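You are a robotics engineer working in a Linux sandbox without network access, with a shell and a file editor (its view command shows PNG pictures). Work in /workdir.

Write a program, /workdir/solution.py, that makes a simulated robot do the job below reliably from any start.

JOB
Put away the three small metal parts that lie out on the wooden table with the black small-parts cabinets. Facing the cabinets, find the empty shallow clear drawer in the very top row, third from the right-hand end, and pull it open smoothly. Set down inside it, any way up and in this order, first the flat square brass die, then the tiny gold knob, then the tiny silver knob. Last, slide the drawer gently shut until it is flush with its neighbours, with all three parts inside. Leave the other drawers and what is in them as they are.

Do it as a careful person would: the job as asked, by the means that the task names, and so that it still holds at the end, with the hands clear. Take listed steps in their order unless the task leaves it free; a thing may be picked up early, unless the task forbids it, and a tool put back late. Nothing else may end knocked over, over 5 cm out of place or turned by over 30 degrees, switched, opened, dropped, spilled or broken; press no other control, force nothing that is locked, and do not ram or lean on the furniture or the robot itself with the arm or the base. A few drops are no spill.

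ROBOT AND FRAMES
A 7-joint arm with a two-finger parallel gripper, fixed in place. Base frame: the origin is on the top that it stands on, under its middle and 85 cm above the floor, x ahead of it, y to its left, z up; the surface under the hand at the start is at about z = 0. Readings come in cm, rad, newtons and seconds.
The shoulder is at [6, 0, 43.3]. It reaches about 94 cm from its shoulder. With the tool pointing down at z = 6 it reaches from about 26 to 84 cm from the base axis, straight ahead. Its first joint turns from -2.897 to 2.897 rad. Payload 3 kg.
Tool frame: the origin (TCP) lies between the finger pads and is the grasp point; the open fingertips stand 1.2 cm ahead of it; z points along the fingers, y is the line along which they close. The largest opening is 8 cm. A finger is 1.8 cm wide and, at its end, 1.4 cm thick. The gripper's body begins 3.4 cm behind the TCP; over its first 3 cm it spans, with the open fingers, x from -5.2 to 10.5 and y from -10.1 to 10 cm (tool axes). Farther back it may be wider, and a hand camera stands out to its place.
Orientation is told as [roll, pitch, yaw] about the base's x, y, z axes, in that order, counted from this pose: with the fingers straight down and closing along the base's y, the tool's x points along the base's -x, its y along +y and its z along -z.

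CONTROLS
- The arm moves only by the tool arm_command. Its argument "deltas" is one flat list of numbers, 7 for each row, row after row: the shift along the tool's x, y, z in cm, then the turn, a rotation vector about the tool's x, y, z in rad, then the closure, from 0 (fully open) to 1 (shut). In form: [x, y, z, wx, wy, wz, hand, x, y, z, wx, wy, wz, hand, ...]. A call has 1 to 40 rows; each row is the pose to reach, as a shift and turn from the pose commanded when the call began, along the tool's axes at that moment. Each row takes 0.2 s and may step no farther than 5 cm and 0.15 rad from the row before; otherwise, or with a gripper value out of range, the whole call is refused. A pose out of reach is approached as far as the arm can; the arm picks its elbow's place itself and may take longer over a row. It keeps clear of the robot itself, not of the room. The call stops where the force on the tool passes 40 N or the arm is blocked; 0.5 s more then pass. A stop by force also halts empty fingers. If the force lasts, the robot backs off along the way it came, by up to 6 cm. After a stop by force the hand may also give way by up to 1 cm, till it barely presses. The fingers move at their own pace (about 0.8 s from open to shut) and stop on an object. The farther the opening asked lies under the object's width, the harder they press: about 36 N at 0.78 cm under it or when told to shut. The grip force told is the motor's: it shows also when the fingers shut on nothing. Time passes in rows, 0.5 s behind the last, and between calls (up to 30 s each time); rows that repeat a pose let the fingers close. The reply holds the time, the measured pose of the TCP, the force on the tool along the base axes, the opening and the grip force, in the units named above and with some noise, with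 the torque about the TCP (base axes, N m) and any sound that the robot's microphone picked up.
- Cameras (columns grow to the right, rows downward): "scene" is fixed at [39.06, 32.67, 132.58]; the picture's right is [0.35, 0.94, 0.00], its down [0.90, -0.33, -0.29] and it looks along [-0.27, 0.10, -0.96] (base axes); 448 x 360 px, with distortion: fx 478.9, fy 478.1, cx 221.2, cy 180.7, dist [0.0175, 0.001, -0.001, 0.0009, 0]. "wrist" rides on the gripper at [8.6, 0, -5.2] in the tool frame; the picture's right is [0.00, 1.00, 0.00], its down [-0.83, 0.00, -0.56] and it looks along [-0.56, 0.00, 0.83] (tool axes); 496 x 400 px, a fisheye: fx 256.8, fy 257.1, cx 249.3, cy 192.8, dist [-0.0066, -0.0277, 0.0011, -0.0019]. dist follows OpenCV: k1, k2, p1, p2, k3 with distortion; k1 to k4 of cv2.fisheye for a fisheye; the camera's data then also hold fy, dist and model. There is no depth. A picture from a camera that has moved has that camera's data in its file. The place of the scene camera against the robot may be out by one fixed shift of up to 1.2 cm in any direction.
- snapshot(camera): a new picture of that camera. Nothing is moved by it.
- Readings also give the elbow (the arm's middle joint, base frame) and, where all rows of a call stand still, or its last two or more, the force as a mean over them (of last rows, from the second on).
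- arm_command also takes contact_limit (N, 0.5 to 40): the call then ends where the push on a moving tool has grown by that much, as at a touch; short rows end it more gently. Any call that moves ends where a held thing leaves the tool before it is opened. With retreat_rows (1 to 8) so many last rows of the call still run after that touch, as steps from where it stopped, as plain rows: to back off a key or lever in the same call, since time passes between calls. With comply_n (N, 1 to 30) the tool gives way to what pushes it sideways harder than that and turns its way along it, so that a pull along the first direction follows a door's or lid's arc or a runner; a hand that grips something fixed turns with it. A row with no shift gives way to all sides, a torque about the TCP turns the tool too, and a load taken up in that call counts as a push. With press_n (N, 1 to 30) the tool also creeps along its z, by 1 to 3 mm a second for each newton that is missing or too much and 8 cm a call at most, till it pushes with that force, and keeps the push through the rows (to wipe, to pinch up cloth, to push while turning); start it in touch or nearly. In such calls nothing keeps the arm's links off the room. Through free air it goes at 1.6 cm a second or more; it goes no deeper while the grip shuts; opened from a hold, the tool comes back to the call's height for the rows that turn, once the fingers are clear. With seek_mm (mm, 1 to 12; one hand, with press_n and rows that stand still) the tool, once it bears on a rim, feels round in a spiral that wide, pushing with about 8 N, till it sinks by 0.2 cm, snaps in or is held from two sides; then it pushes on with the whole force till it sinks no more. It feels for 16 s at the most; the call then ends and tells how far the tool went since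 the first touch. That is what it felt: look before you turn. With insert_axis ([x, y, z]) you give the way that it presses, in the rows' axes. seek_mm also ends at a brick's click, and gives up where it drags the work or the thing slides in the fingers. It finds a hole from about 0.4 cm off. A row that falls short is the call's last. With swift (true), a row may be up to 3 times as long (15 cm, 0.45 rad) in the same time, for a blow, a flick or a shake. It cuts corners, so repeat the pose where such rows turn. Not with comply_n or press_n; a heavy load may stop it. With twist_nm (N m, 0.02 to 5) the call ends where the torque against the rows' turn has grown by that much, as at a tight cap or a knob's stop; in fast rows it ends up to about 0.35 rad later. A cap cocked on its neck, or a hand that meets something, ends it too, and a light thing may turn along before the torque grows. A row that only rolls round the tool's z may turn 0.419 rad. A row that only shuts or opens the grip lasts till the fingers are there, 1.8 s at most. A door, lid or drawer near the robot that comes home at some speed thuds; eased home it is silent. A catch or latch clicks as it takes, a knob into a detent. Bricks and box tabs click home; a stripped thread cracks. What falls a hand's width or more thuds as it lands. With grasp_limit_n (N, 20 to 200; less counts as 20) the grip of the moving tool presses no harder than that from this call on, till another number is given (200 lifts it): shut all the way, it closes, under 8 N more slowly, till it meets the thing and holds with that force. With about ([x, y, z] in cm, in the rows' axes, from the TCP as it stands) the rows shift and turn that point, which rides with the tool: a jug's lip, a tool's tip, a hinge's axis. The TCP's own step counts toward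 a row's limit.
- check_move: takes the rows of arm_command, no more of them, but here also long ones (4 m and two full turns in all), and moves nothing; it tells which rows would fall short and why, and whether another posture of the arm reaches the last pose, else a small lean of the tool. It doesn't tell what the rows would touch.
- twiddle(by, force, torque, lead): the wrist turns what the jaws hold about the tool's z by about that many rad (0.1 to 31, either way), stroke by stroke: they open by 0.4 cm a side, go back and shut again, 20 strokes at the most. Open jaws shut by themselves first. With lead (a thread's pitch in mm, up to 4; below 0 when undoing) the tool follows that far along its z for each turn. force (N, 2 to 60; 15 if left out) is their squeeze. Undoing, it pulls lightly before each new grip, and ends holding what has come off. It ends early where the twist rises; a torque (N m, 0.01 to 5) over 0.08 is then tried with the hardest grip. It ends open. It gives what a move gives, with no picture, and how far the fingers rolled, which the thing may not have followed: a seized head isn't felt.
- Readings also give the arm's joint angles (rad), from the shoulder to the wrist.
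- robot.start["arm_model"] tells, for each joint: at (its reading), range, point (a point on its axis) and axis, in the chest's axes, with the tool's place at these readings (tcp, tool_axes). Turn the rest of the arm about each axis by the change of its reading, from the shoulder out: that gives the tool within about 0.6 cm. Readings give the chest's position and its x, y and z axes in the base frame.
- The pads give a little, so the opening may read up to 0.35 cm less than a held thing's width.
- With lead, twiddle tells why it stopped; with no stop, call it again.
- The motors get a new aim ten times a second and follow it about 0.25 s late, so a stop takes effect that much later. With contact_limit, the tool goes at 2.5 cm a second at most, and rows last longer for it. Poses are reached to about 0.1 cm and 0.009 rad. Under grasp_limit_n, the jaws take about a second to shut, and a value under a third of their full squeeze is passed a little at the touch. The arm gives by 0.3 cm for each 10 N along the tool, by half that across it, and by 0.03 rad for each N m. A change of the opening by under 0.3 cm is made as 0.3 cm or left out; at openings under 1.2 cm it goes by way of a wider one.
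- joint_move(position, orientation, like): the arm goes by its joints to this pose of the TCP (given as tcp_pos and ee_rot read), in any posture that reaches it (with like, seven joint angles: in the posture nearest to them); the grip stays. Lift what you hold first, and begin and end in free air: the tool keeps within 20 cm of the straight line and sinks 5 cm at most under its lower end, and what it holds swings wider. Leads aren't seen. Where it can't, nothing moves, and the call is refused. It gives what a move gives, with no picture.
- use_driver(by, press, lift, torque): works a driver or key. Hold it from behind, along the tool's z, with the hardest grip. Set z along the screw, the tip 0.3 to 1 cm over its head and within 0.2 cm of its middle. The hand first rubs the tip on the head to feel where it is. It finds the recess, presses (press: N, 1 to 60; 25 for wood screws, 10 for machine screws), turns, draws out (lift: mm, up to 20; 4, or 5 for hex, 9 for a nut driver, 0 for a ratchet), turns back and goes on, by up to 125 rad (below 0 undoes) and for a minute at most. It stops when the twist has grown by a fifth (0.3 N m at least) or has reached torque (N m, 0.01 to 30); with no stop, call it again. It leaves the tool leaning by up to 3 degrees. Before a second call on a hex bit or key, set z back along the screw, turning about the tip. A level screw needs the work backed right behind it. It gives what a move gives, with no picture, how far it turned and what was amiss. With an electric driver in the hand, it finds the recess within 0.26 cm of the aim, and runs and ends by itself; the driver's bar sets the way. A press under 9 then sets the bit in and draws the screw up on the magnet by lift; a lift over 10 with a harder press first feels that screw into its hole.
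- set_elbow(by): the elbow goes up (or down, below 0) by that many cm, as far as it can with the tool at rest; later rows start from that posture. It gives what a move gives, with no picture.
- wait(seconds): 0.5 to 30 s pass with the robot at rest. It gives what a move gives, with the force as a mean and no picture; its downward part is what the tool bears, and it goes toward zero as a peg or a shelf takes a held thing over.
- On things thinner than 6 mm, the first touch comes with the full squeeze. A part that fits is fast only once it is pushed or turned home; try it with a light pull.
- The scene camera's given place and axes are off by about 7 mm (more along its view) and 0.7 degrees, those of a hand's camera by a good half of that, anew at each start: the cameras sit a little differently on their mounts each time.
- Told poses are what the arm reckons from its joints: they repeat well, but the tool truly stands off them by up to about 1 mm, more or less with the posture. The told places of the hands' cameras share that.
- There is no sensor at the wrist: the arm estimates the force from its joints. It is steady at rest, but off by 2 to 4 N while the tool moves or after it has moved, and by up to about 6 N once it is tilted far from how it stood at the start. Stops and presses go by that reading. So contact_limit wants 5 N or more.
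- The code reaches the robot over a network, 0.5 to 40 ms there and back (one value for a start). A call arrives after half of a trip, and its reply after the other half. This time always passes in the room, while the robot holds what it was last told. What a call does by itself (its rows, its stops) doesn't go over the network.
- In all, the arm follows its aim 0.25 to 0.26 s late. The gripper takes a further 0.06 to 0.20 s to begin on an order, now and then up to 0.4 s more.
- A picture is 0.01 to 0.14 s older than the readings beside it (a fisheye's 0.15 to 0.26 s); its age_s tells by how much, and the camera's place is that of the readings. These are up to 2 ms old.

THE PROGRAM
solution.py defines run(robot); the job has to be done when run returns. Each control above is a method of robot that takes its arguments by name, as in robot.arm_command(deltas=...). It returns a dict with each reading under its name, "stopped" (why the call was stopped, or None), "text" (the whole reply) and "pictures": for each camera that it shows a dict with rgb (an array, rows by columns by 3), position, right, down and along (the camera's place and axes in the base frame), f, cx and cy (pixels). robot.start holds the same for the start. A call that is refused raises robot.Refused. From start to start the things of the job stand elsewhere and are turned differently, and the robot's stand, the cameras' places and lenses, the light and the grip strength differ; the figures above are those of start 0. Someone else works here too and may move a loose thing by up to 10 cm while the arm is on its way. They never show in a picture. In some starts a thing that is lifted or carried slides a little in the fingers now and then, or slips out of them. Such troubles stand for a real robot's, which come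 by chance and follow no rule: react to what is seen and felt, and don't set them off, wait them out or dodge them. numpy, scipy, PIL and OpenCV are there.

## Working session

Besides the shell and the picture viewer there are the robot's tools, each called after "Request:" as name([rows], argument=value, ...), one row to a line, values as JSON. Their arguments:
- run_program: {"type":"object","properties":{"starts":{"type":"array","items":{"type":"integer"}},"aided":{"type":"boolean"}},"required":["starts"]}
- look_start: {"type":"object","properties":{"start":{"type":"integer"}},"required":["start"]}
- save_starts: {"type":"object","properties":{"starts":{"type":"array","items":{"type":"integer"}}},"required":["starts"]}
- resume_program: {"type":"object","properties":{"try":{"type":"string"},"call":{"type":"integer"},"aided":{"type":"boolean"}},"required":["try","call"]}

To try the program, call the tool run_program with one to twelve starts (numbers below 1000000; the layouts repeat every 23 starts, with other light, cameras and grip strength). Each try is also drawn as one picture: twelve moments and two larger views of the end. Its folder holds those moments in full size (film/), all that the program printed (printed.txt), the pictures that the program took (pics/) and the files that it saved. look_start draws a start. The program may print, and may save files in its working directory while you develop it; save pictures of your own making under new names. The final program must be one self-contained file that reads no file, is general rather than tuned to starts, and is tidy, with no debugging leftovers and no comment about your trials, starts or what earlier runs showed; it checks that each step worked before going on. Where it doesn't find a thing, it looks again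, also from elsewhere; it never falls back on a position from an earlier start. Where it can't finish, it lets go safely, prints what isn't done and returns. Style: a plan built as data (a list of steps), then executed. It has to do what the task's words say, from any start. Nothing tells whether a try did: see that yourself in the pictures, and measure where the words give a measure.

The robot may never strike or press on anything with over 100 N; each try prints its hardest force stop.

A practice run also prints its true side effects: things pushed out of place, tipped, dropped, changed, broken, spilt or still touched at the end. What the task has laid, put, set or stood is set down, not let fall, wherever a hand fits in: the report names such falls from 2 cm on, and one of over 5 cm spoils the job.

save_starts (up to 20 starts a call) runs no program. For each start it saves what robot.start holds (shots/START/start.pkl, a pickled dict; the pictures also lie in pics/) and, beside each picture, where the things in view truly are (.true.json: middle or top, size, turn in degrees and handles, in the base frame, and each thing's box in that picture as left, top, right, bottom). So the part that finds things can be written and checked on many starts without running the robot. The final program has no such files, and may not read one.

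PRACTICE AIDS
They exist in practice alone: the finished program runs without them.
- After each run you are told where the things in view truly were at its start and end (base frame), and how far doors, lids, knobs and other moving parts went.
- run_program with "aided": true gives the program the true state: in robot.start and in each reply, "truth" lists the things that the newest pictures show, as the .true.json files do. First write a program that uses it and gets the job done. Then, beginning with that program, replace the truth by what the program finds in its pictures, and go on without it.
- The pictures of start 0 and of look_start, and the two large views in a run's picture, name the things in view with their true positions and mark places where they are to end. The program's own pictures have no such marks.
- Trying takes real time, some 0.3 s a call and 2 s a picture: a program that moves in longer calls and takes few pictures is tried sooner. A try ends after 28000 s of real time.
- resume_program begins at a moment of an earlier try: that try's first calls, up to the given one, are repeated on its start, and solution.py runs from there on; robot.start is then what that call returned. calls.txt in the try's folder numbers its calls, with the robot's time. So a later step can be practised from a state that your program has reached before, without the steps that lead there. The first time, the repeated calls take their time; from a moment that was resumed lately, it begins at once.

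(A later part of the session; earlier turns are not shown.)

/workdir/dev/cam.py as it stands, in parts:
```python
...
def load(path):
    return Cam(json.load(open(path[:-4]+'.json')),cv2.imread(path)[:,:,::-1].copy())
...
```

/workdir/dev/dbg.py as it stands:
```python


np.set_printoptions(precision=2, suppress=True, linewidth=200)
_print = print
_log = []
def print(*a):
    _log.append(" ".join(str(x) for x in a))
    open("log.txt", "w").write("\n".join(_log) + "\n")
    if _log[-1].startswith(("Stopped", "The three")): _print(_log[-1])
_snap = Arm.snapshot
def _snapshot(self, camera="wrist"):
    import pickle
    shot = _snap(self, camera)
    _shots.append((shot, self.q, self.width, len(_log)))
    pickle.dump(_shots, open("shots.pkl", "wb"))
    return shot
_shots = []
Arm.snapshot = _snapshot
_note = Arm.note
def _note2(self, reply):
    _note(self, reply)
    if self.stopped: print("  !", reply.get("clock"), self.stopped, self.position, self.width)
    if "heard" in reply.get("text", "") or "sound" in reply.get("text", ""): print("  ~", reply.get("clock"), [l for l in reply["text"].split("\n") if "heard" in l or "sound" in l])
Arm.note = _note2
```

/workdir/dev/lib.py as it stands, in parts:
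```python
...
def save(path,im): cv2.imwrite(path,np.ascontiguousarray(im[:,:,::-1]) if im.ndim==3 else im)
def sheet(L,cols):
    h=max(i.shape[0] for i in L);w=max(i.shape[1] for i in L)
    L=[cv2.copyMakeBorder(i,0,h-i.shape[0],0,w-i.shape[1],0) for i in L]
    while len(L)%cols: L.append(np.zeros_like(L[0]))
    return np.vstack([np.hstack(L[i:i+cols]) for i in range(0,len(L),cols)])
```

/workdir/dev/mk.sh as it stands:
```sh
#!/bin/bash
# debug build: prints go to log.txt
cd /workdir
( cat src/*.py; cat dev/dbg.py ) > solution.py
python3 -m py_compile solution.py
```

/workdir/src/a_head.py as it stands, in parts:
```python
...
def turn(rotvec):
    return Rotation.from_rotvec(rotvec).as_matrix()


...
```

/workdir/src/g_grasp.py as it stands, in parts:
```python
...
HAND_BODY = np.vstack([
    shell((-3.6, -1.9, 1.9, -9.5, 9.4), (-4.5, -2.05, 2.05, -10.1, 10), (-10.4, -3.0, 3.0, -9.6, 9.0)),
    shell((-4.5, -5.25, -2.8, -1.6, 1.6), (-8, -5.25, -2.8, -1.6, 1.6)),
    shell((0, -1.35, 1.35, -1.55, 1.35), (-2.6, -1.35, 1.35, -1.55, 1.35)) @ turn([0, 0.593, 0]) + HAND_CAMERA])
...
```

```bash
cd /workdir; bash dev/mk.sh; python3 - <<'E'
import sys; sys.path.insert(0,'dev')
from lib import *
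print(turn([0,0.593,0]))
print(HAND_BODY[-60:].min(0),HAND_BODY[-60:].max(0))
P=pickle.load(open('dev/parts.pkl','rb'))
for k in range(23): print(k,P[k])
E
```

```text
[[ 0.83  0.    0.56]
 [ 0.    1.    0.  ]
 [-0.56  0.    0.83]]
[ 8.45 -1.65 -8.11] [11.17  1.25 -5.88]
0 [('brass die', [31.6, 20.6, 0.6], -157.0), ('lid knob', [25.6, 12.2, 1.1], 170.0), ('lid knob', [40.9, 41.1, 1.1], 135.0)]
1 [('brass die', [19.1, -24.3, 0.6], -178.0), ('lid knob', [31.6, -27.8, 1.1], -120.0), ('lid knob', [7.8, -20.0, 1.1], 167.0)]
2 [('brass die', [26.0, -0.2, 0.6], -30.0), ('lid knob', [30.9, -1.8, 1.1], -2.0), ('lid knob', [9.1, 11.6, 1.1], 0)]
3 [('brass die', [38.2, -3.5, 0.6], 38.0), ('lid knob', [29.4, -6.2, 1.1], 80.0), ('lid knob', [25.9, 8.9, 1.1], -74.0)]
4 [('brass die', [25.9, 25.3, 0.6], -48.0), ('lid knob', [26.3, 41.4, 1.1], -50.0), ('lid knob', [29.7, 20.9, 1.1], -100.0)]
5 [('brass die', [33.5, 1.0, 0.6], 45.0), ('lid knob', [54.0, -6.8, 1.1], -155.0), ('lid knob', [53.4, 2.6, 1.1], -31.0)]
6 [('brass die', [20.9, -5.5, 0.6], 18.0), ('lid knob', [39.7, 11.7, 1.1], -146.0), ('lid knob', [11.1, 10.7, 1.1], 69.0)]
7 [('brass die', [37.0, 8.9, 0.6], 156.0), ('lid knob', [11.1, -8.1, 1.1], 27.0), ('lid knob', [16.1, 4.2, 1.1], 61.0)]
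8 [('brass die', [26.4, 14.3, 0.6], -153.0), ('lid knob', [33.2, 27.5, 1.1], 159.0), ('lid knob', [21.8, 36.4, 1.1], -163.0)]
9 [('brass die', [20.9, 33.4, 0.6], -98.0), ('lid knob', [22.2, 19.2, 1.1], 56.0), ('lid knob', [19.9, 14.1, 1.1], -69.0)]
10 [('brass die', [52.3, 39.3, 0.6], -44.0), ('lid knob', [31.7, 42.4, 1.1], -14.0), ('lid knob', [31.6, 20.3, 1.1], 111.0)]
11 [('brass die', [29.5, 23.5, 0.6], 129.0), ('lid knob', [35.9, 38.0, 1.1], -49.0), ('lid knob', [19.4, 22.3, 1.1], -65.0)]
12 [('brass die', [8.8, -40.3, 0.6], -61.0), ('lid knob', [0.0, -21.8, 1.1], 130.0), ('lid knob', [10.9, -21.9, 1.1], -134.0)]
13 [('brass die', [5.0, -33.3, 0.6], -160.0), ('lid knob', [11.6, -20.8, 1.1], -138.0), ('lid knob', [6.8, -39.7, 1.1], 9.0)]
14 [('brass die', [28.3, 2.3, 0.6], 51.0), ('lid knob', [31.9, 9.3, 1.1], 116.0), ('lid knob', [26.1, 7.9, 1.1], 126.0)]
15 [('brass die', [30.8, 30.8, 0.6], -150.0), ('lid knob', [25.5, 18.2, 1.1], -17.0), ('lid knob', [25.4, 38.4, 1.1], -61.0)]
16 [('brass die', [25.3, 26.7, 0.6], 68.0), ('lid knob', [44.3, 33.5, 1.1], -88.0), ('lid knob', [39.6, 44.0, 1.1], 9.0)]
17 [('brass die', [36.5, 7.3, 0.6], -160.0), ('lid knob', [47.8, 0.5, 1.1], 23.0), ('lid knob', [44.6, 11.6, 1.1], 60.0)]
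18 [('brass die', [48.5, -8.8, 0.6], 95.0), ('lid knob', [31.2, 4.3, 1.1], 38.0), ('lid knob', [36.5, 11.9, 1.1], 132.0)]
19 [('brass die', [29.0, -1.2, 0.6], 9.0), ('lid knob', [11.2, -7.9, 1.1], -146.0), ('lid knob', [31.0, -8.3, 1.1], -125.0)]
20 [('brass die', [29.4, -2.2, 0.6], 44.0), ('lid knob', [54.1, 11.9, 1.1], 64.0)]
21 [('brass die', [18.6, 29.5, 0.6], -51.0), ('lid knob', [32.8, 42.3, 1.1], 178.0), ('lid knob', [33.6, 37.5, 1.1], -93.0)]
22 [('brass die', [29.6, 7.8, 0.6], -137.0), ('lid knob', [38.5, 7.9, 1.1], -44.0), ('lid knob', [23.3, 8.2, 1.1], 159.0)]
```

Request:
run_program(starts=[3])

```text
start 3: the program ran to its end; ended at 192 s after 102 calls; force stops 0; side effects: none; picture: runs/014_start3/film.png
truly, at the start (base frame, cm): third top second small parts cabinet drawer middle [40.2, 39.5, 54.9], slid to 0.0 (shut 0.0, open 12.5); brass die middle [38.2, -3.5, 0.6], turned 38.0 degrees; third top second small parts cabinet drawer inside top [40.2, 39.7, 53.2], turned 0.0 degrees; lid knob middle [29.4, -6.2, 1.1], turned 80.0 degrees; lid knob middle [25.9, 8.9, 1.1], turned -74.0 degrees; third top third small parts cabinet drawer middle [49.9, 39.5, 54.9], slid to 0.0 (shut 0.0, open 12.5); lid knob middle [49.9, 39.6, 54.3], turned 180.0 degrees; third top right small parts cabinet drawer middle [59.6, 39.5, 54.9], slid to 0.0 (shut 0.0, open 12.5)
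truly, at the end (base frame, cm): third top second small parts cabinet drawer middle [40.2, 39.5, 54.9], slid to -0.0 (shut 0.0, open 12.5); third top left small parts cabinet drawer middle [30.5, 39.5, 54.9], slid to 0.0 (shut 0.0, open 12.5); third top third small parts cabinet drawer middle [49.9, 39.5, 54.9], slid to 0.0 (shut 0.0, open 12.5); third second second small parts cabinet drawer middle [40.2, 39.5, 47.6], slid to 0.0 (shut 0.0, open 12.5); third second left small parts cabinet drawer middle [30.5, 39.5, 47.6], slid to 0.0 (shut 0.0, open 12.5); third second third small parts cabinet drawer middle [49.9, 39.5, 47.6], slid to 0.0 (shut 0.0, open 12.5); third top right small parts cabinet drawer middle [59.6, 39.5, 54.9], slid to 0.0 (shut 0.0, open 12.5); third third second small parts cabinet drawer middle [40.2, 39.5, 40.3], slid to 0.0 (shut 0.0, open 12.5); third third left small parts cabinet drawer middle [30.5, 39.5, 40.3], slid to 0.0 (shut 0.0, open 12.5); third third third small parts cabinet drawer middle [49.9, 39.5, 40.3], slid to 0.0 (shut 0.0, open 12.5); third second right small parts cabinet drawer middle [59.6, 39.5, 47.6], slid to 0.0 (shut 0.0, open 12.5); fourth top right small parts cabinet drawer middle [14.6, 39.5, 54.9], slid to 0.0 (shut 0.0, open 12.5); third bottom second small parts cabinet drawer middle [40.2, 39.5, 33.0], slid to 0.0 (shut 0.0, open 12.5); third third right small parts cabinet drawer middle [59.6, 39.5, 40.3], slid to 0.0 (shut 0.0, open 12.5); fourth second right small parts cabinet drawer middle [14.6, 39.5, 47.6], slid to 0.0 (shut 0.0, open 12.5); third bottom left small parts cabinet drawer middle [30.5, 39.5, 33.0], slid to 0.0 (shut 0.0, open 12.5)
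truly, parts that move: third top second small parts cabinet drawer slides from 0 (shut) to 125 (open) mm: 0 at the start, 0 to 123.4 on the way, -0 at the end; third top third small parts cabinet drawer slides from 0 (shut) to 125 (open) mm: 0 at the start, 0 to 0 on the way, 0 at the end; third top right small parts cabinet drawer slides from 0 (shut) to 125 (open) mm: 0 at the start, 0 to 0 on the way, 0 at the end; third second third small parts cabinet drawer slides from 0 (shut) to 125 (open) mm: 0 at the start, 0 to 0 on the way, 0 at the end; third second second small parts cabinet drawer slides from 0 (shut) to 125 (open) mm: 0 at the start, 0 to 0 on the way, 0 at the end; third second right small parts cabinet drawer slides from 0 (shut) to 125 (open) mm: 0 at the start, 0 to 0 on the way, 0 at the end; third third third small parts cabinet drawer slides from 0 (shut) to 125 (open) mm: 0 at the start, 0 to 0 on the way, 0 at the end; third third second small parts cabinet drawer slides from 0 (shut) to 125 (open) mm: 0 at the start, 0 to 0 on the way, 0 at the end
The three parts are in the drawer, and it is shut.
```

```bash
cd /workdir; cat runs/014_start3/log.txt; ls runs/014_start3 runs/014_start3/pics runs/014_start3/film; cat runs/014_start3/calls.txt | cut -c1-150
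```

```text
refit [40.12 31.96  6.28] [ 0.18 -0.15 -0.6   0.01 -0.01 -0.  ] 84
seen {'die': Part(kind='die', centre=array([38.14, -3.71,  0.6 ]), angle=np.int64(38), score=np.float32(0.84743017)), 'gold': Part(kind='gold', centre=array([29.34, -6.46,  1.45]), angle=None, score=np.float32(0.89087135)), 'silver': Part(kind='silver', centre=array([25.7 ,  8.64,  1.45]), angle=None, score=np.float32(0.67698616))}
refit [40.11 31.91  6.28] [ 0.07 -0.23 -0.6   0.01 -0.01 -0.  ] 99
  ! 40.9 stopped in row 15: the force on the tool changed by as much as was asked; the commanded pose now lies on the row's line, as far along as the tool got [40.19 30.67 56.72] 6.79
feel -0.19652610740397083 stopped in row 15: the force on the tool changed by as much as was asked; the commanded pose now lies on the row's line, as far along as the tool got [ 2.  -1.3  0.1]
tab 5.54 [ 0.8 -1.2  1. ] [ 0.02 -1.6  56.69]
pulled 5.57 [ 8.1  -0.99  0.  ] [  0.05 -13.92  56.71]
close Grasp(heading=np.int64(128), tilt=33) Part(kind='die', centre=array([38.21, -3.63,  0.6 ]), angle=np.int64(38), score=np.float32(0.9135754))
grip 3.96 None [38.92 -4.47  1.94] [38.88 -4.49  1.95]
lift 3.96 None
carried 3.96 None
  ! 82.1 stopped in row 19: the force on the tool changed by as much as was asked; the commanded pose now lies on the row's line, as far along as the tool got [39.12 26.82 56.69] 3.96
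down [-0.99 -5.29 56.69] 3.96 stopped in row 19: the force on the tool changed by as much as was asked; the commanded pose now lies on the row's line, as far along as the tool got [-0.3  1.3 -0.1]
close Grasp(heading=np.float64(187.03518524325432), tilt=0) Part(kind='gold', centre=array([29.39, -6.4 ,  1.45]), angle=None, score=np.float32(0.8479097))
grip 1.39 None [29.32 -6.41  1.93] [29.39 -6.4   1.95]
lift 1.39 None
carried 1.39 None
down [ -0.04 -10.42  55.77] 1.39 None [ 0.7 -1.   0. ]
close Grasp(heading=np.float64(-133.81873225099022), tilt=0) Part(kind='silver', centre=array([25.85,  8.68,  1.45]), angle=None, score=np.float32(0.7275853))
grip 1.37 None [25.83  8.66  1.99] [25.85  8.68  1.95]
lift 1.37 None
carried 1.37 None
down [-0.03 -8.35 55.78] 1.37 None [-0.1  0.7 -0.4]
  ~ 186.4 ['heard: click']
  ! 189.3 stopped in row 12: the force on the tool changed by as much as was asked; the commanded pose now lies on the row's line, as far along as the tool got [40.11 30.69 57.03] 6.82
feel -0.010002506440632988 stopped in row 12: the force on the tool changed by as much as was asked; the commanded pose now lies on the row's line, as far along as the tool got [ 2.8 -1.4  0.9]
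The three parts are in the drawer, and it is shut.
runs/014_start3:
calls.txt
film
film.png
log.txt
pics
printed.txt
shots.pkl
solution.py

runs/014_start3/film:
00_0s.png
01_18s.png
02_30s.png
03_50s.png
04_62s.png
05_82s.png
06_94s.png
07_112s.png
08_126s.png
09_150s.png
10_169s.png
11_192s.png

runs/014_start3/pics:
000_scene.json
000_scene.png
000_wrist.json
000_wrist.png
006_wrist.json
006_wrist.png
010_wrist.json
010_wrist.png
014_wrist.json
014_wrist.png
018_wrist.json
018_wrist.png
023_wrist.json
023_wrist.png
029_wrist.json
029_wrist.png
047_wrist.json
047_wrist.png
065_wrist.json
065_wrist.png
072_wrist.json
072_wrist.png
092_wrist.json
092_wrist.png
100_wrist.json
100_wrist.png
118_wrist.json
118_wrist.png
1 2.9 s arm_command
2 4.5 s joint_move
3 6.1 s joint_move
4 7.1 s wait
5 7.1 s snapshot
6 11.9 s joint_move
7 12.9 s wait
8 12.9 s snapshot
9 17.7 s joint_move
10 18.7 s wait
11 18.8 s snapshot
12 20.1 s joint_move
13 21.4 s joint_move
14 22.5 s wait
15 22.5 s snapshot
16 24.2 s joint_move
17 25.8 s joint_move
18 26.8 s wait
19 26.8 s snapshot
20 29.8 s joint_move
21 31.4 s joint_move
22 32.9 s joint_move
23 34.0 s wait
24 34.0 s snapshot
25 35.8 s arm_command
26 37.4 s arm_command
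27 40.9 s arm_command
28 41.8 s arm_command
29 43.6 s arm_command
30 49.5 s arm_command
31 51.1 s arm_command
32 53.4 s arm_command
33 54.5 s arm_command
34 56.0 s joint_move
35 57.3 s joint_move
36 58.7 s joint_move
37 59.7 s wait
38 59.7 s snapshot
39 61.5 s arm_command
40 63.9 s arm_command
41 65.2 s arm_command
42 67.9 s arm_command
43 70.2 s joint_move
44 72.2 s joint_move
45 74.3 s joint_move
46 77.5 s arm_command
47 82.1 s arm_command
48 83.6 s arm_command
49 86.3 s arm_command
50 87.3 s wait
51 87.4 s snapshot
52 88.5 s arm_command
53 92.3 s joint_move
54 94.1 s joint_move
55 96.7 s joint_move
56 97.7 s wait
57 97.7 s snapshot
58 99.5 s arm_command
59 101.8 s arm_command
60 103.1 s arm_command
61 105.4 s arm_command
62 107.2 s joint_move
63 109.7 s joint_move
64 111.5 s joint_move
65 113.3 s joint_move
66 115.2 s joint_move
67 118.1 s arm_command
68 122.4 s arm_command
69 123.5 s arm_command
70 126.5 s arm_command
71 127.5 s wait
72 127.5 s snapshot
73 129.0 s arm_command
74 131.7 s joint_move
75 133.2 s joint_move
76 135.7 s joint_move
77 137.6 s joint_move
78 138.6 s wait
79 138.7 s snapshot
80 140.5 s arm_command
81 142.4 s arm_command
82 143.7 s arm_command
83 146.2 s arm_command
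84 149.7 s joint_move
85 151.7 s joint_move
86 154.1 s joint_move
87 156.9 s joint_move
88 160.0 s arm_command
89 164.3 s arm_command
90 165.5 s arm_command
91 169.1 s arm_command
92 170.2 s wait
93 170.2 s snapshot
94 171.5 s arm_command
95 173.9 s joint_move
96 176.7 s joint_move
97 178.2 s arm_command
98 179.9 s arm_command
99 186.4 s arm_command
100 189.3 s arm_command
101 190.6 s arm_command
102 192.1 s arm_command
```

View /workdir/runs/014_start3/film.png

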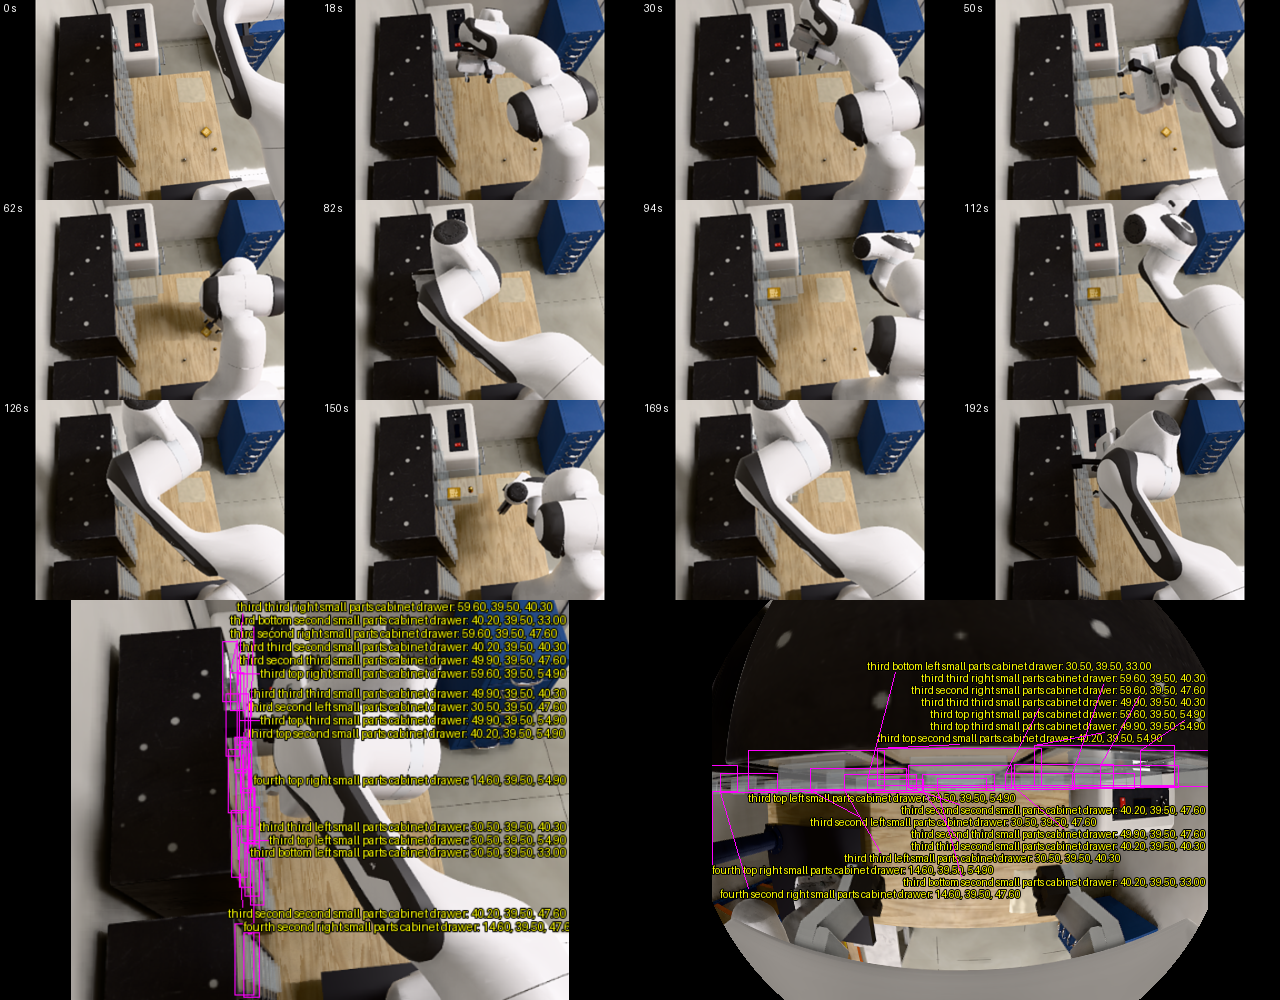

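```bash
cd /workdir; cat > dev/show.py <<'E'
import sys; sys.path.insert(0,'/workdir/dev')
from lib import *
run=sys.argv[1]; S=pickle.load(open(f'/workdir/runs/{run}/shots.pkl','rb'))
idx=eval(sys.argv[2]) if len(sys.argv)>2 else range(len(S))
L=[]
for i in idx:
    im=S[i][0]['rgb'].copy(); cv2.putText(im,str(i%len(S)),(5,20),0,0.7,(255,255,0),2); L.append(im)
save('/tmp/s.png',sheet(L,int(sys.argv[3]) if len(sys.argv)>3 else 3)); print(len(S))
E
python3 dev/show.py 014_start3 "range(6,12)"
```

```text
12
```

View /tmp/s.png

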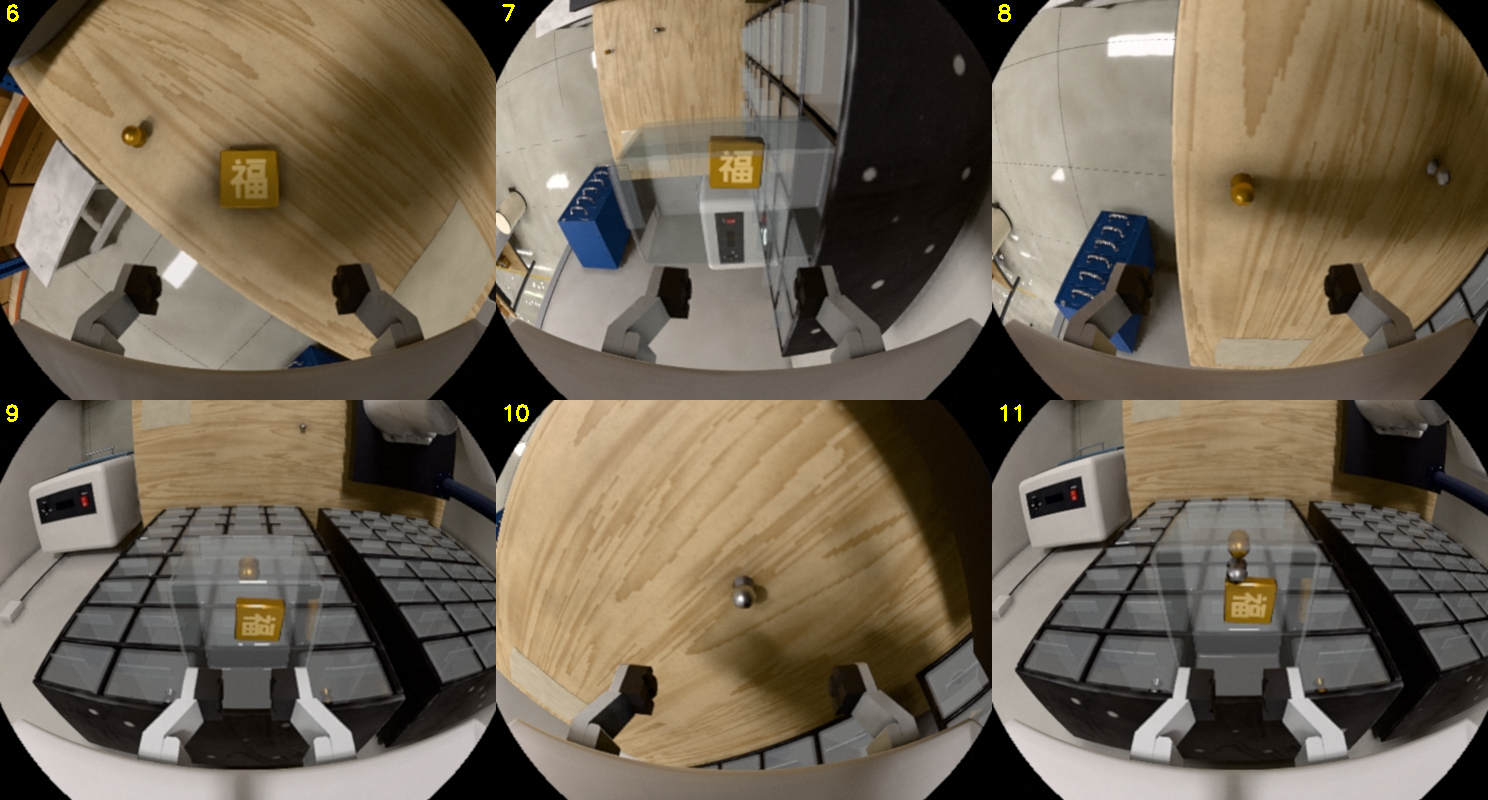

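Request:
run_program(starts=[0,1,9,12,18])

```text
start 0: the program ran to its end; ended at 199 s after 112 calls; force stops 0; side effects: none; picture: runs/015_start0/film.png
truly, at the start (base frame, cm): third top second small parts cabinet drawer middle [7.5, 63.4, 54.9], slid to 0.0 (shut 0.0, open 12.5); brass die middle [31.6, 20.6, 0.6], turned -157.0 degrees; lid knob middle [25.6, 12.2, 1.1], turned 170.0 degrees; lid knob middle [40.9, 41.1, 1.1], turned 135.0 degrees; fourth top right small parts cabinet drawer middle [-10.6, 45.3, 54.9], slid to 0.0 (shut 0.0, open 12.5); third top left small parts cabinet drawer middle [0.7, 56.5, 54.9], slid to 0.0 (shut 0.0, open 12.5); fourth top third small parts cabinet drawer middle [-17.4, 38.4, 54.9], slid to 0.0 (shut 0.0, open 12.5); fourth second right small parts cabinet drawer middle [-10.6, 45.3, 47.6], slid to 0.0 (shut 0.0, open 12.5); third second left small parts cabinet drawer middle [0.7, 56.5, 47.6], slid to 0.0 (shut 0.0, open 12.5); fourth second third small parts cabinet drawer middle [-17.4, 38.4, 47.6], slid to 0.0 (shut 0.0, open 12.5); fourth top second small parts cabinet drawer middle [-24.3, 31.6, 54.9], slid to 0.0 (shut 0.0, open 12.5); third second second small parts cabinet drawer middle [7.5, 63.4, 47.6], slid to 0.0 (shut 0.0, open 12.5); fourth third right small parts cabinet drawer middle [-10.6, 45.3, 40.3], slid to 0.0 (shut 0.0, open 12.5); third third left small parts cabinet drawer middle [0.7, 56.5, 40.3], slid to 0.0 (shut 0.0, open 12.5); third top third small parts cabinet drawer middle [14.4, 70.2, 54.9], slid to 0.0 (shut 0.0, open 12.5); fourth third third small parts cabinet drawer middle [-17.4, 38.4, 40.3], slid to 0.0 (shut 0.0, open 12.5)
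truly, at the end (base frame, cm): third top second small parts cabinet drawer middle [7.5, 63.4, 54.9], slid to -0.0 (shut 0.0, open 12.5); third top left small parts cabinet drawer middle [0.7, 56.5, 54.9], slid to 0.0 (shut 0.0, open 12.5); third top third small parts cabinet drawer middle [14.4, 70.2, 54.9], slid to 0.0 (shut 0.0, open 12.5); third second second small parts cabinet drawer middle [7.5, 63.4, 47.6], slid to 0.0 (shut 0.0, open 12.5); third second left small parts cabinet drawer middle [0.7, 56.5, 47.6], slid to 0.0 (shut 0.0, open 12.5); third second third small parts cabinet drawer middle [14.4, 70.2, 47.6], slid to 0.0 (shut 0.0, open 12.5); third top right small parts cabinet drawer middle [21.2, 77.1, 54.9], slid to 0.0 (shut 0.0, open 12.5); third third second small parts cabinet drawer middle [7.5, 63.4, 40.3], slid to 0.0 (shut 0.0, open 12.5); third third left small parts cabinet drawer middle [0.7, 56.5, 40.3], slid to 0.0 (shut 0.0, open 12.5); third third third small parts cabinet drawer middle [14.4, 70.2, 40.3], slid to 0.0 (shut 0.0, open 12.5); third second right small parts cabinet drawer middle [21.2, 77.1, 47.6], slid to 0.0 (shut 0.0, open 12.5); fourth top right small parts cabinet drawer middle [-10.6, 45.3, 54.9], slid to 0.0 (shut 0.0, open 12.5); third bottom second small parts cabinet drawer middle [7.5, 63.4, 33.0], slid to 0.0 (shut 0.0, open 12.5); third third right small parts cabinet drawer middle [21.2, 77.1, 40.3], slid to 0.0 (shut 0.0, open 12.5); fourth second right small parts cabinet drawer middle [-10.6, 45.3, 47.6], slid to 0.0 (shut 0.0, open 12.5); third bottom left small parts cabinet drawer middle [0.7, 56.5, 33.0], slid to 0.0 (shut 0.0, open 12.5)
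truly, parts that move: third top second small parts cabinet drawer slides from 0 (shut) to 125 (open) mm: 0 at the start, 0 to 124.7 on the way, -0 at the end; fourth top right small parts cabinet drawer slides from 0 (shut) to 125 (open) mm: 0 at the start, 0 to 0 on the way, 0 at the end; third top left small parts cabinet drawer slides from 0 (shut) to 125 (open) mm: 0 at the start, 0 to 0 on the way, 0 at the end; fourth top third small parts cabinet drawer slides from 0 (shut) to 125 (open) mm: 0 at the start, 0 to 0 on the way, 0 at the end; fourth second right small parts cabinet drawer slides from 0 (shut) to 125 (open) mm: 0 at the start, 0 to 0 on the way, 0 at the end; third second left small parts cabinet drawer slides from 0 (shut) to 125 (open) mm: 0 at the start, 0 to 0 on the way, 0 at the end; fourth second third small parts cabinet drawer slides from 0 (shut) to 125 (open) mm: 0 at the start, 0 to 0 on the way, 0 at the end; fourth top second small parts cabinet drawer slides from 0 (shut) to 125 (open) mm: 0 at the start, 0 to 0 on the way, 0 at the end
The three parts are in the drawer, and it is shut.

start 1: the program ran to its end; ended at 179 s after 105 calls; force stops 0; side effects: none; picture: runs/015_start1/film.png
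truly, at the start (base frame, cm): third top second small parts cabinet drawer middle [49.2, 6.6, 54.9], slid to 0.0 (shut 0.0, open 12.5); brass die middle [19.1, -24.3, 0.6], turned -178.0 degrees; lid knob middle [31.6, -27.8, 1.1], turned -120.0 degrees; lid knob middle [7.8, -20.0, 1.1], turned 167.0 degrees; third top third small parts cabinet drawer middle [56.1, -0.3, 54.9], slid to 0.0 (shut 0.0, open 12.5); third top right small parts cabinet drawer middle [63.0, -7.1, 54.9], slid to 0.0 (shut 0.0, open 12.5); third second third small parts cabinet drawer middle [56.1, -0.3, 47.6], slid to 0.0 (shut 0.0, open 12.5); third second right small parts cabinet drawer middle [63.0, -7.1, 47.6], slid to 0.0 (shut 0.0, open 12.5); third second second small parts cabinet drawer middle [49.2, 6.6, 47.6], slid to 0.0 (shut 0.0, open 12.5); third top left small parts cabinet drawer middle [42.4, 13.5, 54.9], slid to 0.0 (shut 0.0, open 12.5); third third third small parts cabinet drawer middle [56.1, -0.3, 40.3], slid to 0.0 (shut 0.0, open 12.5); third third right small parts cabinet drawer middle [63.0, -7.1, 40.3], slid to 0.0 (shut 0.0, open 12.5); third second left small parts cabinet drawer middle [42.4, 13.5, 47.6], slid to 0.0 (shut 0.0, open 12.5); third third second small parts cabinet drawer middle [49.2, 6.6, 40.3], slid to 0.0 (shut 0.0, open 12.5); third third left small parts cabinet drawer middle [42.4, 13.5, 40.3], slid to 0.0 (shut 0.0, open 12.5); third bottom third small parts cabinet drawer middle [56.1, -0.3, 33.0], slid to 0.0 (shut 0.0, open 12.5)
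truly, at the end (base frame, cm): third top second small parts cabinet drawer middle [49.2, 6.6, 54.9], slid to 0.0 (shut 0.0, open 12.5); third top left small parts cabinet drawer middle [42.4, 13.5, 54.9], slid to 0.0 (shut 0.0, open 12.5); third top third small parts cabinet drawer middle [56.1, -0.3, 54.9], slid to 0.0 (shut 0.0, open 12.5); third second second small parts cabinet drawer middle [49.2, 6.6, 47.6], slid to 0.0 (shut 0.0, open 12.5); third second left small parts cabinet drawer middle [42.4, 13.5, 47.6], slid to 0.0 (shut 0.0, open 12.5); third second third small parts cabinet drawer middle [56.1, -0.3, 47.6], slid to 0.0 (shut 0.0, open 12.5); third top right small parts cabinet drawer middle [63.0, -7.1, 54.9], slid to 0.0 (shut 0.0, open 12.5); third third second small parts cabinet drawer middle [49.2, 6.6, 40.3], slid to 0.0 (shut 0.0, open 12.5); third third left small parts cabinet drawer middle [42.4, 13.5, 40.3], slid to 0.0 (shut 0.0, open 12.5); third third third small parts cabinet drawer middle [56.1, -0.3, 40.3], slid to 0.0 (shut 0.0, open 12.5); third second right small parts cabinet drawer middle [63.0, -7.1, 47.6], slid to 0.0 (shut 0.0, open 12.5); fourth top right small parts cabinet drawer middle [31.1, 24.7, 54.9], slid to 0.0 (shut 0.0, open 12.5); third bottom second small parts cabinet drawer middle [49.2, 6.6, 33.0], slid to 0.0 (shut 0.0, open 12.5); third third right small parts cabinet drawer middle [63.0, -7.1, 40.3], slid to 0.0 (shut 0.0, open 12.5); fourth second right small parts cabinet drawer middle [31.1, 24.7, 47.6], slid to 0.0 (shut 0.0, open 12.5); third bottom left small parts cabinet drawer middle [42.4, 13.5, 33.0], slid to 0.0 (shut 0.0, open 12.5)
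truly, parts that move: third top second small parts cabinet drawer slides from 0 (shut) to 125 (open) mm: 0 at the start, 0 to 123 on the way, 0 at the end; third top third small parts cabinet drawer slides from 0 (shut) to 125 (open) mm: 0 at the start, 0 to 0 on the way, 0 at the end; third top right small parts cabinet drawer slides from 0 (shut) to 125 (open) mm: 0 at the start, 0 to 0 on the way, 0 at the end; third second third small parts cabinet drawer slides from 0 (shut) to 125 (open) mm: 0 at the start, 0 to 0 on the way, 0 at the end; third second right small parts cabinet drawer slides from 0 (shut) to 125 (open) mm: 0 at the start, 0 to 0 on the way, 0 at the end; third second second small parts cabinet drawer slides from 0 (shut) to 125 (open) mm: 0 at the start, 0 to 0 on the way, 0 at the end; third top left small parts cabinet drawer slides from 0 (shut) to 125 (open) mm: 0 at the start, 0 to 0 on the way, 0 at the end; third third third small parts cabinet drawer slides from 0 (shut) to 125 (open) mm: 0 at the start, 0 to 0 on the way, 0 at the end
The three parts are in the drawer, and it is shut.

start 9: the program ran to its end; ended at 178 s after 99 calls; force stops 0; side effects: none; picture: runs/015_start9/film.png
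truly, at the start (base frame, cm): third top second small parts cabinet drawer middle [7.5, 63.4, 54.9], slid to 0.0 (shut 0.0, open 12.5); brass die middle [20.9, 33.4, 0.6], turned -98.0 degrees; lid knob middle [22.2, 19.2, 1.1], turned 56.0 degrees; lid knob middle [19.9, 14.1, 1.1], turned -69.0 degrees; fourth top third small parts cabinet drawer middle [-17.4, 38.4, 54.9], slid to 0.0 (shut 0.0, open 12.5); fourth top right small parts cabinet drawer middle [-10.6, 45.3, 54.9], slid to 0.0 (shut 0.0, open 12.5); fourth top second small parts cabinet drawer middle [-24.3, 31.6, 54.9], slid to 0.0 (shut 0.0, open 12.5); fourth second third small parts cabinet drawer middle [-17.4, 38.4, 47.6], slid to 0.0 (shut 0.0, open 12.5); fourth second right small parts cabinet drawer middle [-10.6, 45.3, 47.6], slid to 0.0 (shut 0.0, open 12.5); third top left small parts cabinet drawer middle [0.7, 56.5, 54.9], slid to 0.0 (shut 0.0, open 12.5); fourth second second small parts cabinet drawer middle [-24.3, 31.6, 47.6], slid to 0.0 (shut 0.0, open 12.5); fourth third third small parts cabinet drawer middle [-17.4, 38.4, 40.3], slid to 0.0 (shut 0.0, open 12.5); fourth third right small parts cabinet drawer middle [-10.6, 45.3, 40.3], slid to 0.0 (shut 0.0, open 12.5); third second left small parts cabinet drawer middle [0.7, 56.5, 47.6], slid to 0.0 (shut 0.0, open 12.5); fourth second left small parts cabinet drawer middle [-31.1, 24.7, 47.6], slid to 0.0 (shut 0.0, open 12.5); fourth third second small parts cabinet drawer middle [-24.3, 31.6, 40.3], slid to 0.0 (shut 0.0, open 12.5)
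truly, at the end (base frame, cm): third top second small parts cabinet drawer middle [7.5, 63.4, 54.9], slid to 0.0 (shut 0.0, open 12.5); third top third small parts cabinet drawer middle [14.4, 70.2, 54.9], slid to 0.0 (shut 0.0, open 12.5); third top left small parts cabinet drawer middle [0.7, 56.5, 54.9], slid to 0.0 (shut 0.0, open 12.5); third second second small parts cabinet drawer middle [7.5, 63.4, 47.6], slid to 0.0 (shut 0.0, open 12.5); third second third small parts cabinet drawer middle [14.4, 70.2, 47.6], slid to 0.0 (shut 0.0, open 12.5); third second left small parts cabinet drawer middle [0.7, 56.5, 47.6], slid to 0.0 (shut 0.0, open 12.5); third top right small parts cabinet drawer middle [21.2, 77.1, 54.9], slid to 0.0 (shut 0.0, open 12.5); third third second small parts cabinet drawer middle [7.5, 63.4, 40.3], slid to 0.0 (shut 0.0, open 12.5); third third third small parts cabinet drawer middle [14.4, 70.2, 40.3], slid to 0.0 (shut 0.0, open 12.5); third third left small parts cabinet drawer middle [0.7, 56.5, 40.3], slid to 0.0 (shut 0.0, open 12.5); third second right small parts cabinet drawer middle [21.2, 77.1, 47.6], slid to 0.0 (shut 0.0, open 12.5); fourth top right small parts cabinet drawer middle [-10.6, 45.3, 54.9], slid to 0.0 (shut 0.0, open 12.5); third bottom second small parts cabinet drawer middle [7.5, 63.4, 33.0], slid to 0.0 (shut 0.0, open 12.5); third third right small parts cabinet drawer middle [21.2, 77.1, 40.3], slid to 0.0 (shut 0.0, open 12.5); fourth second right small parts cabinet drawer middle [-10.6, 45.3, 47.6], slid to 0.0 (shut 0.0, open 12.5); third bottom third small parts cabinet drawer middle [14.4, 70.2, 33.0], slid to 0.0 (shut 0.0, open 12.5)
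truly, parts that move: third top second small parts cabinet drawer slides from 0 (shut) to 125 (open) mm: 0 at the start, 0 to 123.5 on the way, 0 at the end; fourth top third small parts cabinet drawer slides from 0 (shut) to 125 (open) mm: 0 at the start, 0 to 0 on the way, 0 at the end; fourth top right small parts cabinet drawer slides from 0 (shut) to 125 (open) mm: 0 at the start, 0 to 0 on the way, 0 at the end; fourth top second small parts cabinet drawer slides from 0 (shut) to 125 (open) mm: 0 at the start, 0 to 0 on the way, 0 at the end; fourth second third small parts cabinet drawer slides from 0 (shut) to 125 (open) mm: 0 at the start, 0 to 0 on the way, 0 at the end; fourth second right small parts cabinet drawer slides from 0 (shut) to 125 (open) mm: 0 at the start, 0 to 0 on the way, 0 at the end; third top left small parts cabinet drawer slides from 0 (shut) to 125 (open) mm: 0 at the start, 0 to 0 on the way, 0 at the end; fourth second second small parts cabinet drawer slides from 0 (shut) to 125 (open) mm: 0 at the start, 0 to 0 on the way, 0 at the end
The three parts are in the drawer, and it is shut.

start 12: the program ran to its end; ended at 179 s after 102 calls; force stops 0; side effects: none; picture: runs/015_start12/film.png
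truly, at the start (base frame, cm): third top second small parts cabinet drawer middle [39.5, -30.1, 54.9], slid to 0.0 (shut 0.0, open 12.5); brass die middle [8.8, -40.3, 0.6], turned -61.0 degrees; third top second small parts cabinet drawer inside top [39.7, -30.1, 53.2], turned -90.0 degrees; lid knob middle [0.0, -21.8, 1.1], turned 130.0 degrees; lid knob middle [10.9, -21.9, 1.1], turned -134.0 degrees
truly, at the end (base frame, cm): third top second small parts cabinet drawer middle [39.5, -30.1, 54.9], slid to 0.0 (shut 0.0, open 12.5); third top third small parts cabinet drawer middle [39.5, -39.8, 54.9], slid to 0.0 (shut 0.0, open 12.5); third top left small parts cabinet drawer middle [39.5, -20.4, 54.9], slid to 0.0 (shut 0.0, open 12.5); third second second small parts cabinet drawer middle [39.5, -30.1, 47.6], slid to 0.0 (shut 0.0, open 12.5); third second third small parts cabinet drawer middle [39.5, -39.8, 47.6], slid to 0.0 (shut 0.0, open 12.5); third second left small parts cabinet drawer middle [39.5, -20.4, 47.6], slid to 0.0 (shut 0.0, open 12.5); third top right small parts cabinet drawer middle [39.5, -49.5, 54.9], slid to 0.0 (shut 0.0, open 12.5); third third second small parts cabinet drawer middle [39.5, -30.1, 40.3], slid to 0.0 (shut 0.0, open 12.5); third third third small parts cabinet drawer middle [39.5, -39.8, 40.3], slid to 0.0 (shut 0.0, open 12.5); third third left small parts cabinet drawer middle [39.5, -20.4, 40.3], slid to 0.0 (shut 0.0, open 12.5); third second right small parts cabinet drawer middle [39.5, -49.5, 47.6], slid to 0.0 (shut 0.0, open 12.5); fourth top right small parts cabinet drawer middle [39.5, -4.5, 54.9], slid to 0.0 (shut 0.0, open 12.5); third bottom second small parts cabinet drawer middle [39.5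, -30.1, 33.0], slid to 0.0 (shut 0.0, open 12.5); third third right small parts cabinet drawer middle [39.5, -49.5, 40.3], slid to 0.0 (shut 0.0, open 12.5); fourth second right small parts cabinet drawer middle [39.5, -4.5, 47.6], slid to 0.0 (shut 0.0, open 12.5); third bottom third small parts cabinet drawer middle [39.5, -39.8, 33.0], slid to 0.0 (shut 0.0, open 12.5)
truly, parts that move: third top second small parts cabinet drawer slides from 0 (shut) to 125 (open) mm: 0 at the start, 0 to 123.9 on the way, 0 at the end; third top third small parts cabinet drawer slides from 0 (shut) to 125 (open) mm: 0 at the start, 0 to 0 on the way, 0 at the end; third top right small parts cabinet drawer slides from 0 (shut) to 125 (open) mm: 0 at the start, 0 to 0 on the way, 0 at the end; third second third small parts cabinet drawer slides from 0 (shut) to 125 (open) mm: 0 at the start, 0 to 0 on the way, 0 at the end; third second right small parts cabinet drawer slides from 0 (shut) to 125 (open) mm: 0 at the start, 0 to 0 on the way, 0 at the end; third second second small parts cabinet drawer slides from 0 (shut) to 125 (open) mm: 0 at the start, 0 to 0 on the way, 0 at the end; third third third small parts cabinet drawer slides from 0 (shut) to 125 (open) mm: 0 at the start, 0 to 0 on the way, 0 at the end; third third right small parts cabinet drawer slides from 0 (shut) to 125 (open) mm: 0 at the start, 0 to 0 on the way, 0 at the end
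The three parts are in the drawer, and it is shut.

start 18: the program ran to its end; ended at 186 s after 108 calls; force stops 0; side effects: none; picture: runs/015_start18/film.png
truly, at the start (base frame, cm): third top second small parts cabinet drawer middle [25.1, 39.5, 54.9], slid to 0.0 (shut 0.0, open 12.5); brass die middle [48.5, -8.8, 0.6], turned 95.0 degrees; third top second small parts cabinet drawer inside top [25.1, 39.6, 53.2], turned 0.0 degrees; lid knob middle [31.2, 4.3, 1.1], turned 38.0 degrees; lid knob middle [36.5, 11.9, 1.1], turned 132.0 degrees; third top right small parts cabinet drawer middle [44.5, 39.5, 54.9], slid to 0.0 (shut 0.0, open 12.5); third top third small parts cabinet drawer middle [34.8, 39.5, 54.9], slid to 0.0 (shut 0.0, open 12.5); lid knob middle [34.9, 39.6, 54.3], turned -180.0 degrees; third second right small parts cabinet drawer middle [44.5, 39.5, 47.6], slid to 0.0 (shut 0.0, open 12.5); third second third small parts cabinet drawer middle [34.8, 39.5, 47.6], slid to 0.0 (shut 0.0, open 12.5); third second second small parts cabinet drawer middle [25.1, 39.5, 47.6], slid to 0.0 (shut 0.0, open 12.5); third top left small parts cabinet drawer middle [15.4, 39.5, 54.9], slid to 0.0 (shut 0.0, open 12.5); third third right small parts cabinet drawer middle [44.5, 39.5, 40.3], slid to 0.0 (shut 0.0, open 12.5); third third third small parts cabinet drawer middle [34.8, 39.5, 40.3], slid to 0.0 (shut 0.0, open 12.5); third third second small parts cabinet drawer middle [25.1, 39.5, 40.3], slid to 0.0 (shut 0.0, open 12.5); third second left small parts cabinet drawer middle [15.4, 39.5, 47.6], slid to 0.0 (shut 0.0, open 12.5)
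truly, at the end (base frame, cm): third top second small parts cabinet drawer middle [25.1, 39.5, 54.9], slid to 0.0 (shut 0.0, open 12.5); third top left small parts cabinet drawer middle [15.4, 39.5, 54.9], slid to 0.0 (shut 0.0, open 12.5); third top third small parts cabinet drawer middle [34.8, 39.5, 54.9], slid to 0.0 (shut 0.0, open 12.5); third second second small parts cabinet drawer middle [25.1, 39.5, 47.6], slid to 0.0 (shut 0.0, open 12.5); third second left small parts cabinet drawer middle [15.4, 39.5, 47.6], slid to 0.0 (shut 0.0, open 12.5); third second third small parts cabinet drawer middle [34.8, 39.5, 47.6], slid to 0.0 (shut 0.0, open 12.5); third top right small parts cabinet drawer middle [44.5, 39.5, 54.9], slid to 0.0 (shut 0.0, open 12.5); third third second small parts cabinet drawer middle [25.1, 39.5, 40.3], slid to 0.0 (shut 0.0, open 12.5); third third left small parts cabinet drawer middle [15.4, 39.5, 40.3], slid to 0.0 (shut 0.0, open 12.5); third third third small parts cabinet drawer middle [34.8, 39.5, 40.3], slid to 0.0 (shut 0.0, open 12.5); third second right small parts cabinet drawer middle [44.5, 39.5, 47.6], slid to 0.0 (shut 0.0, open 12.5); fourth top right small parts cabinet drawer middle [-0.5, 39.5, 54.9], slid to 0.0 (shut 0.0, open 12.5); third bottom second small parts cabinet drawer middle [25.1, 39.5, 33.0], slid to 0.0 (shut 0.0, open 12.5); third third right small parts cabinet drawer middle [44.5, 39.5, 40.3], slid to 0.0 (shut 0.0, open 12.5); fourth second right small parts cabinet drawer middle [-0.5, 39.5, 47.6], slid to 0.0 (shut 0.0, open 12.5); third bottom left small parts cabinet drawer middle [15.4, 39.5, 33.0], slid to 0.0 (shut 0.0, open 12.5)
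truly, parts that move: third top second small parts cabinet drawer slides from 0 (shut) to 125 (open) mm: 0 at the start, 0 to 123.7 on the way, 0 at the end; third top right small parts cabinet drawer slides from 0 (shut) to 125 (open) mm: 0 at the start, 0 to 0 on the way, 0 at the end; third top third small parts cabinet drawer slides from 0 (shut) to 125 (open) mm: 0 at the start, 0 to 0 on the way, 0 at the end; third second right small parts cabinet drawer slides from 0 (shut) to 125 (open) mm: 0 at the start, 0 to 0 on the way, 0 at the end; third second third small parts cabinet drawer slides from 0 (shut) to 125 (open) mm: 0 at the start, 0 to 0 on the way, 0 at the end; third second second small parts cabinet drawer slides from 0 (shut) to 125 (open) mm: 0 at the start, 0 to 0 on the way, 0 at the end; third top left small parts cabinet drawer slides from 0 (shut) to 125 (open) mm: 0 at the start, 0 to 0 on the way, 0 at the end; third third right small parts cabinet drawer slides from 0 (shut) to 125 (open) mm: 0 at the start, 0 to 0 on the way, 0 at the end
The three parts are in the drawer, and it is shut.
```

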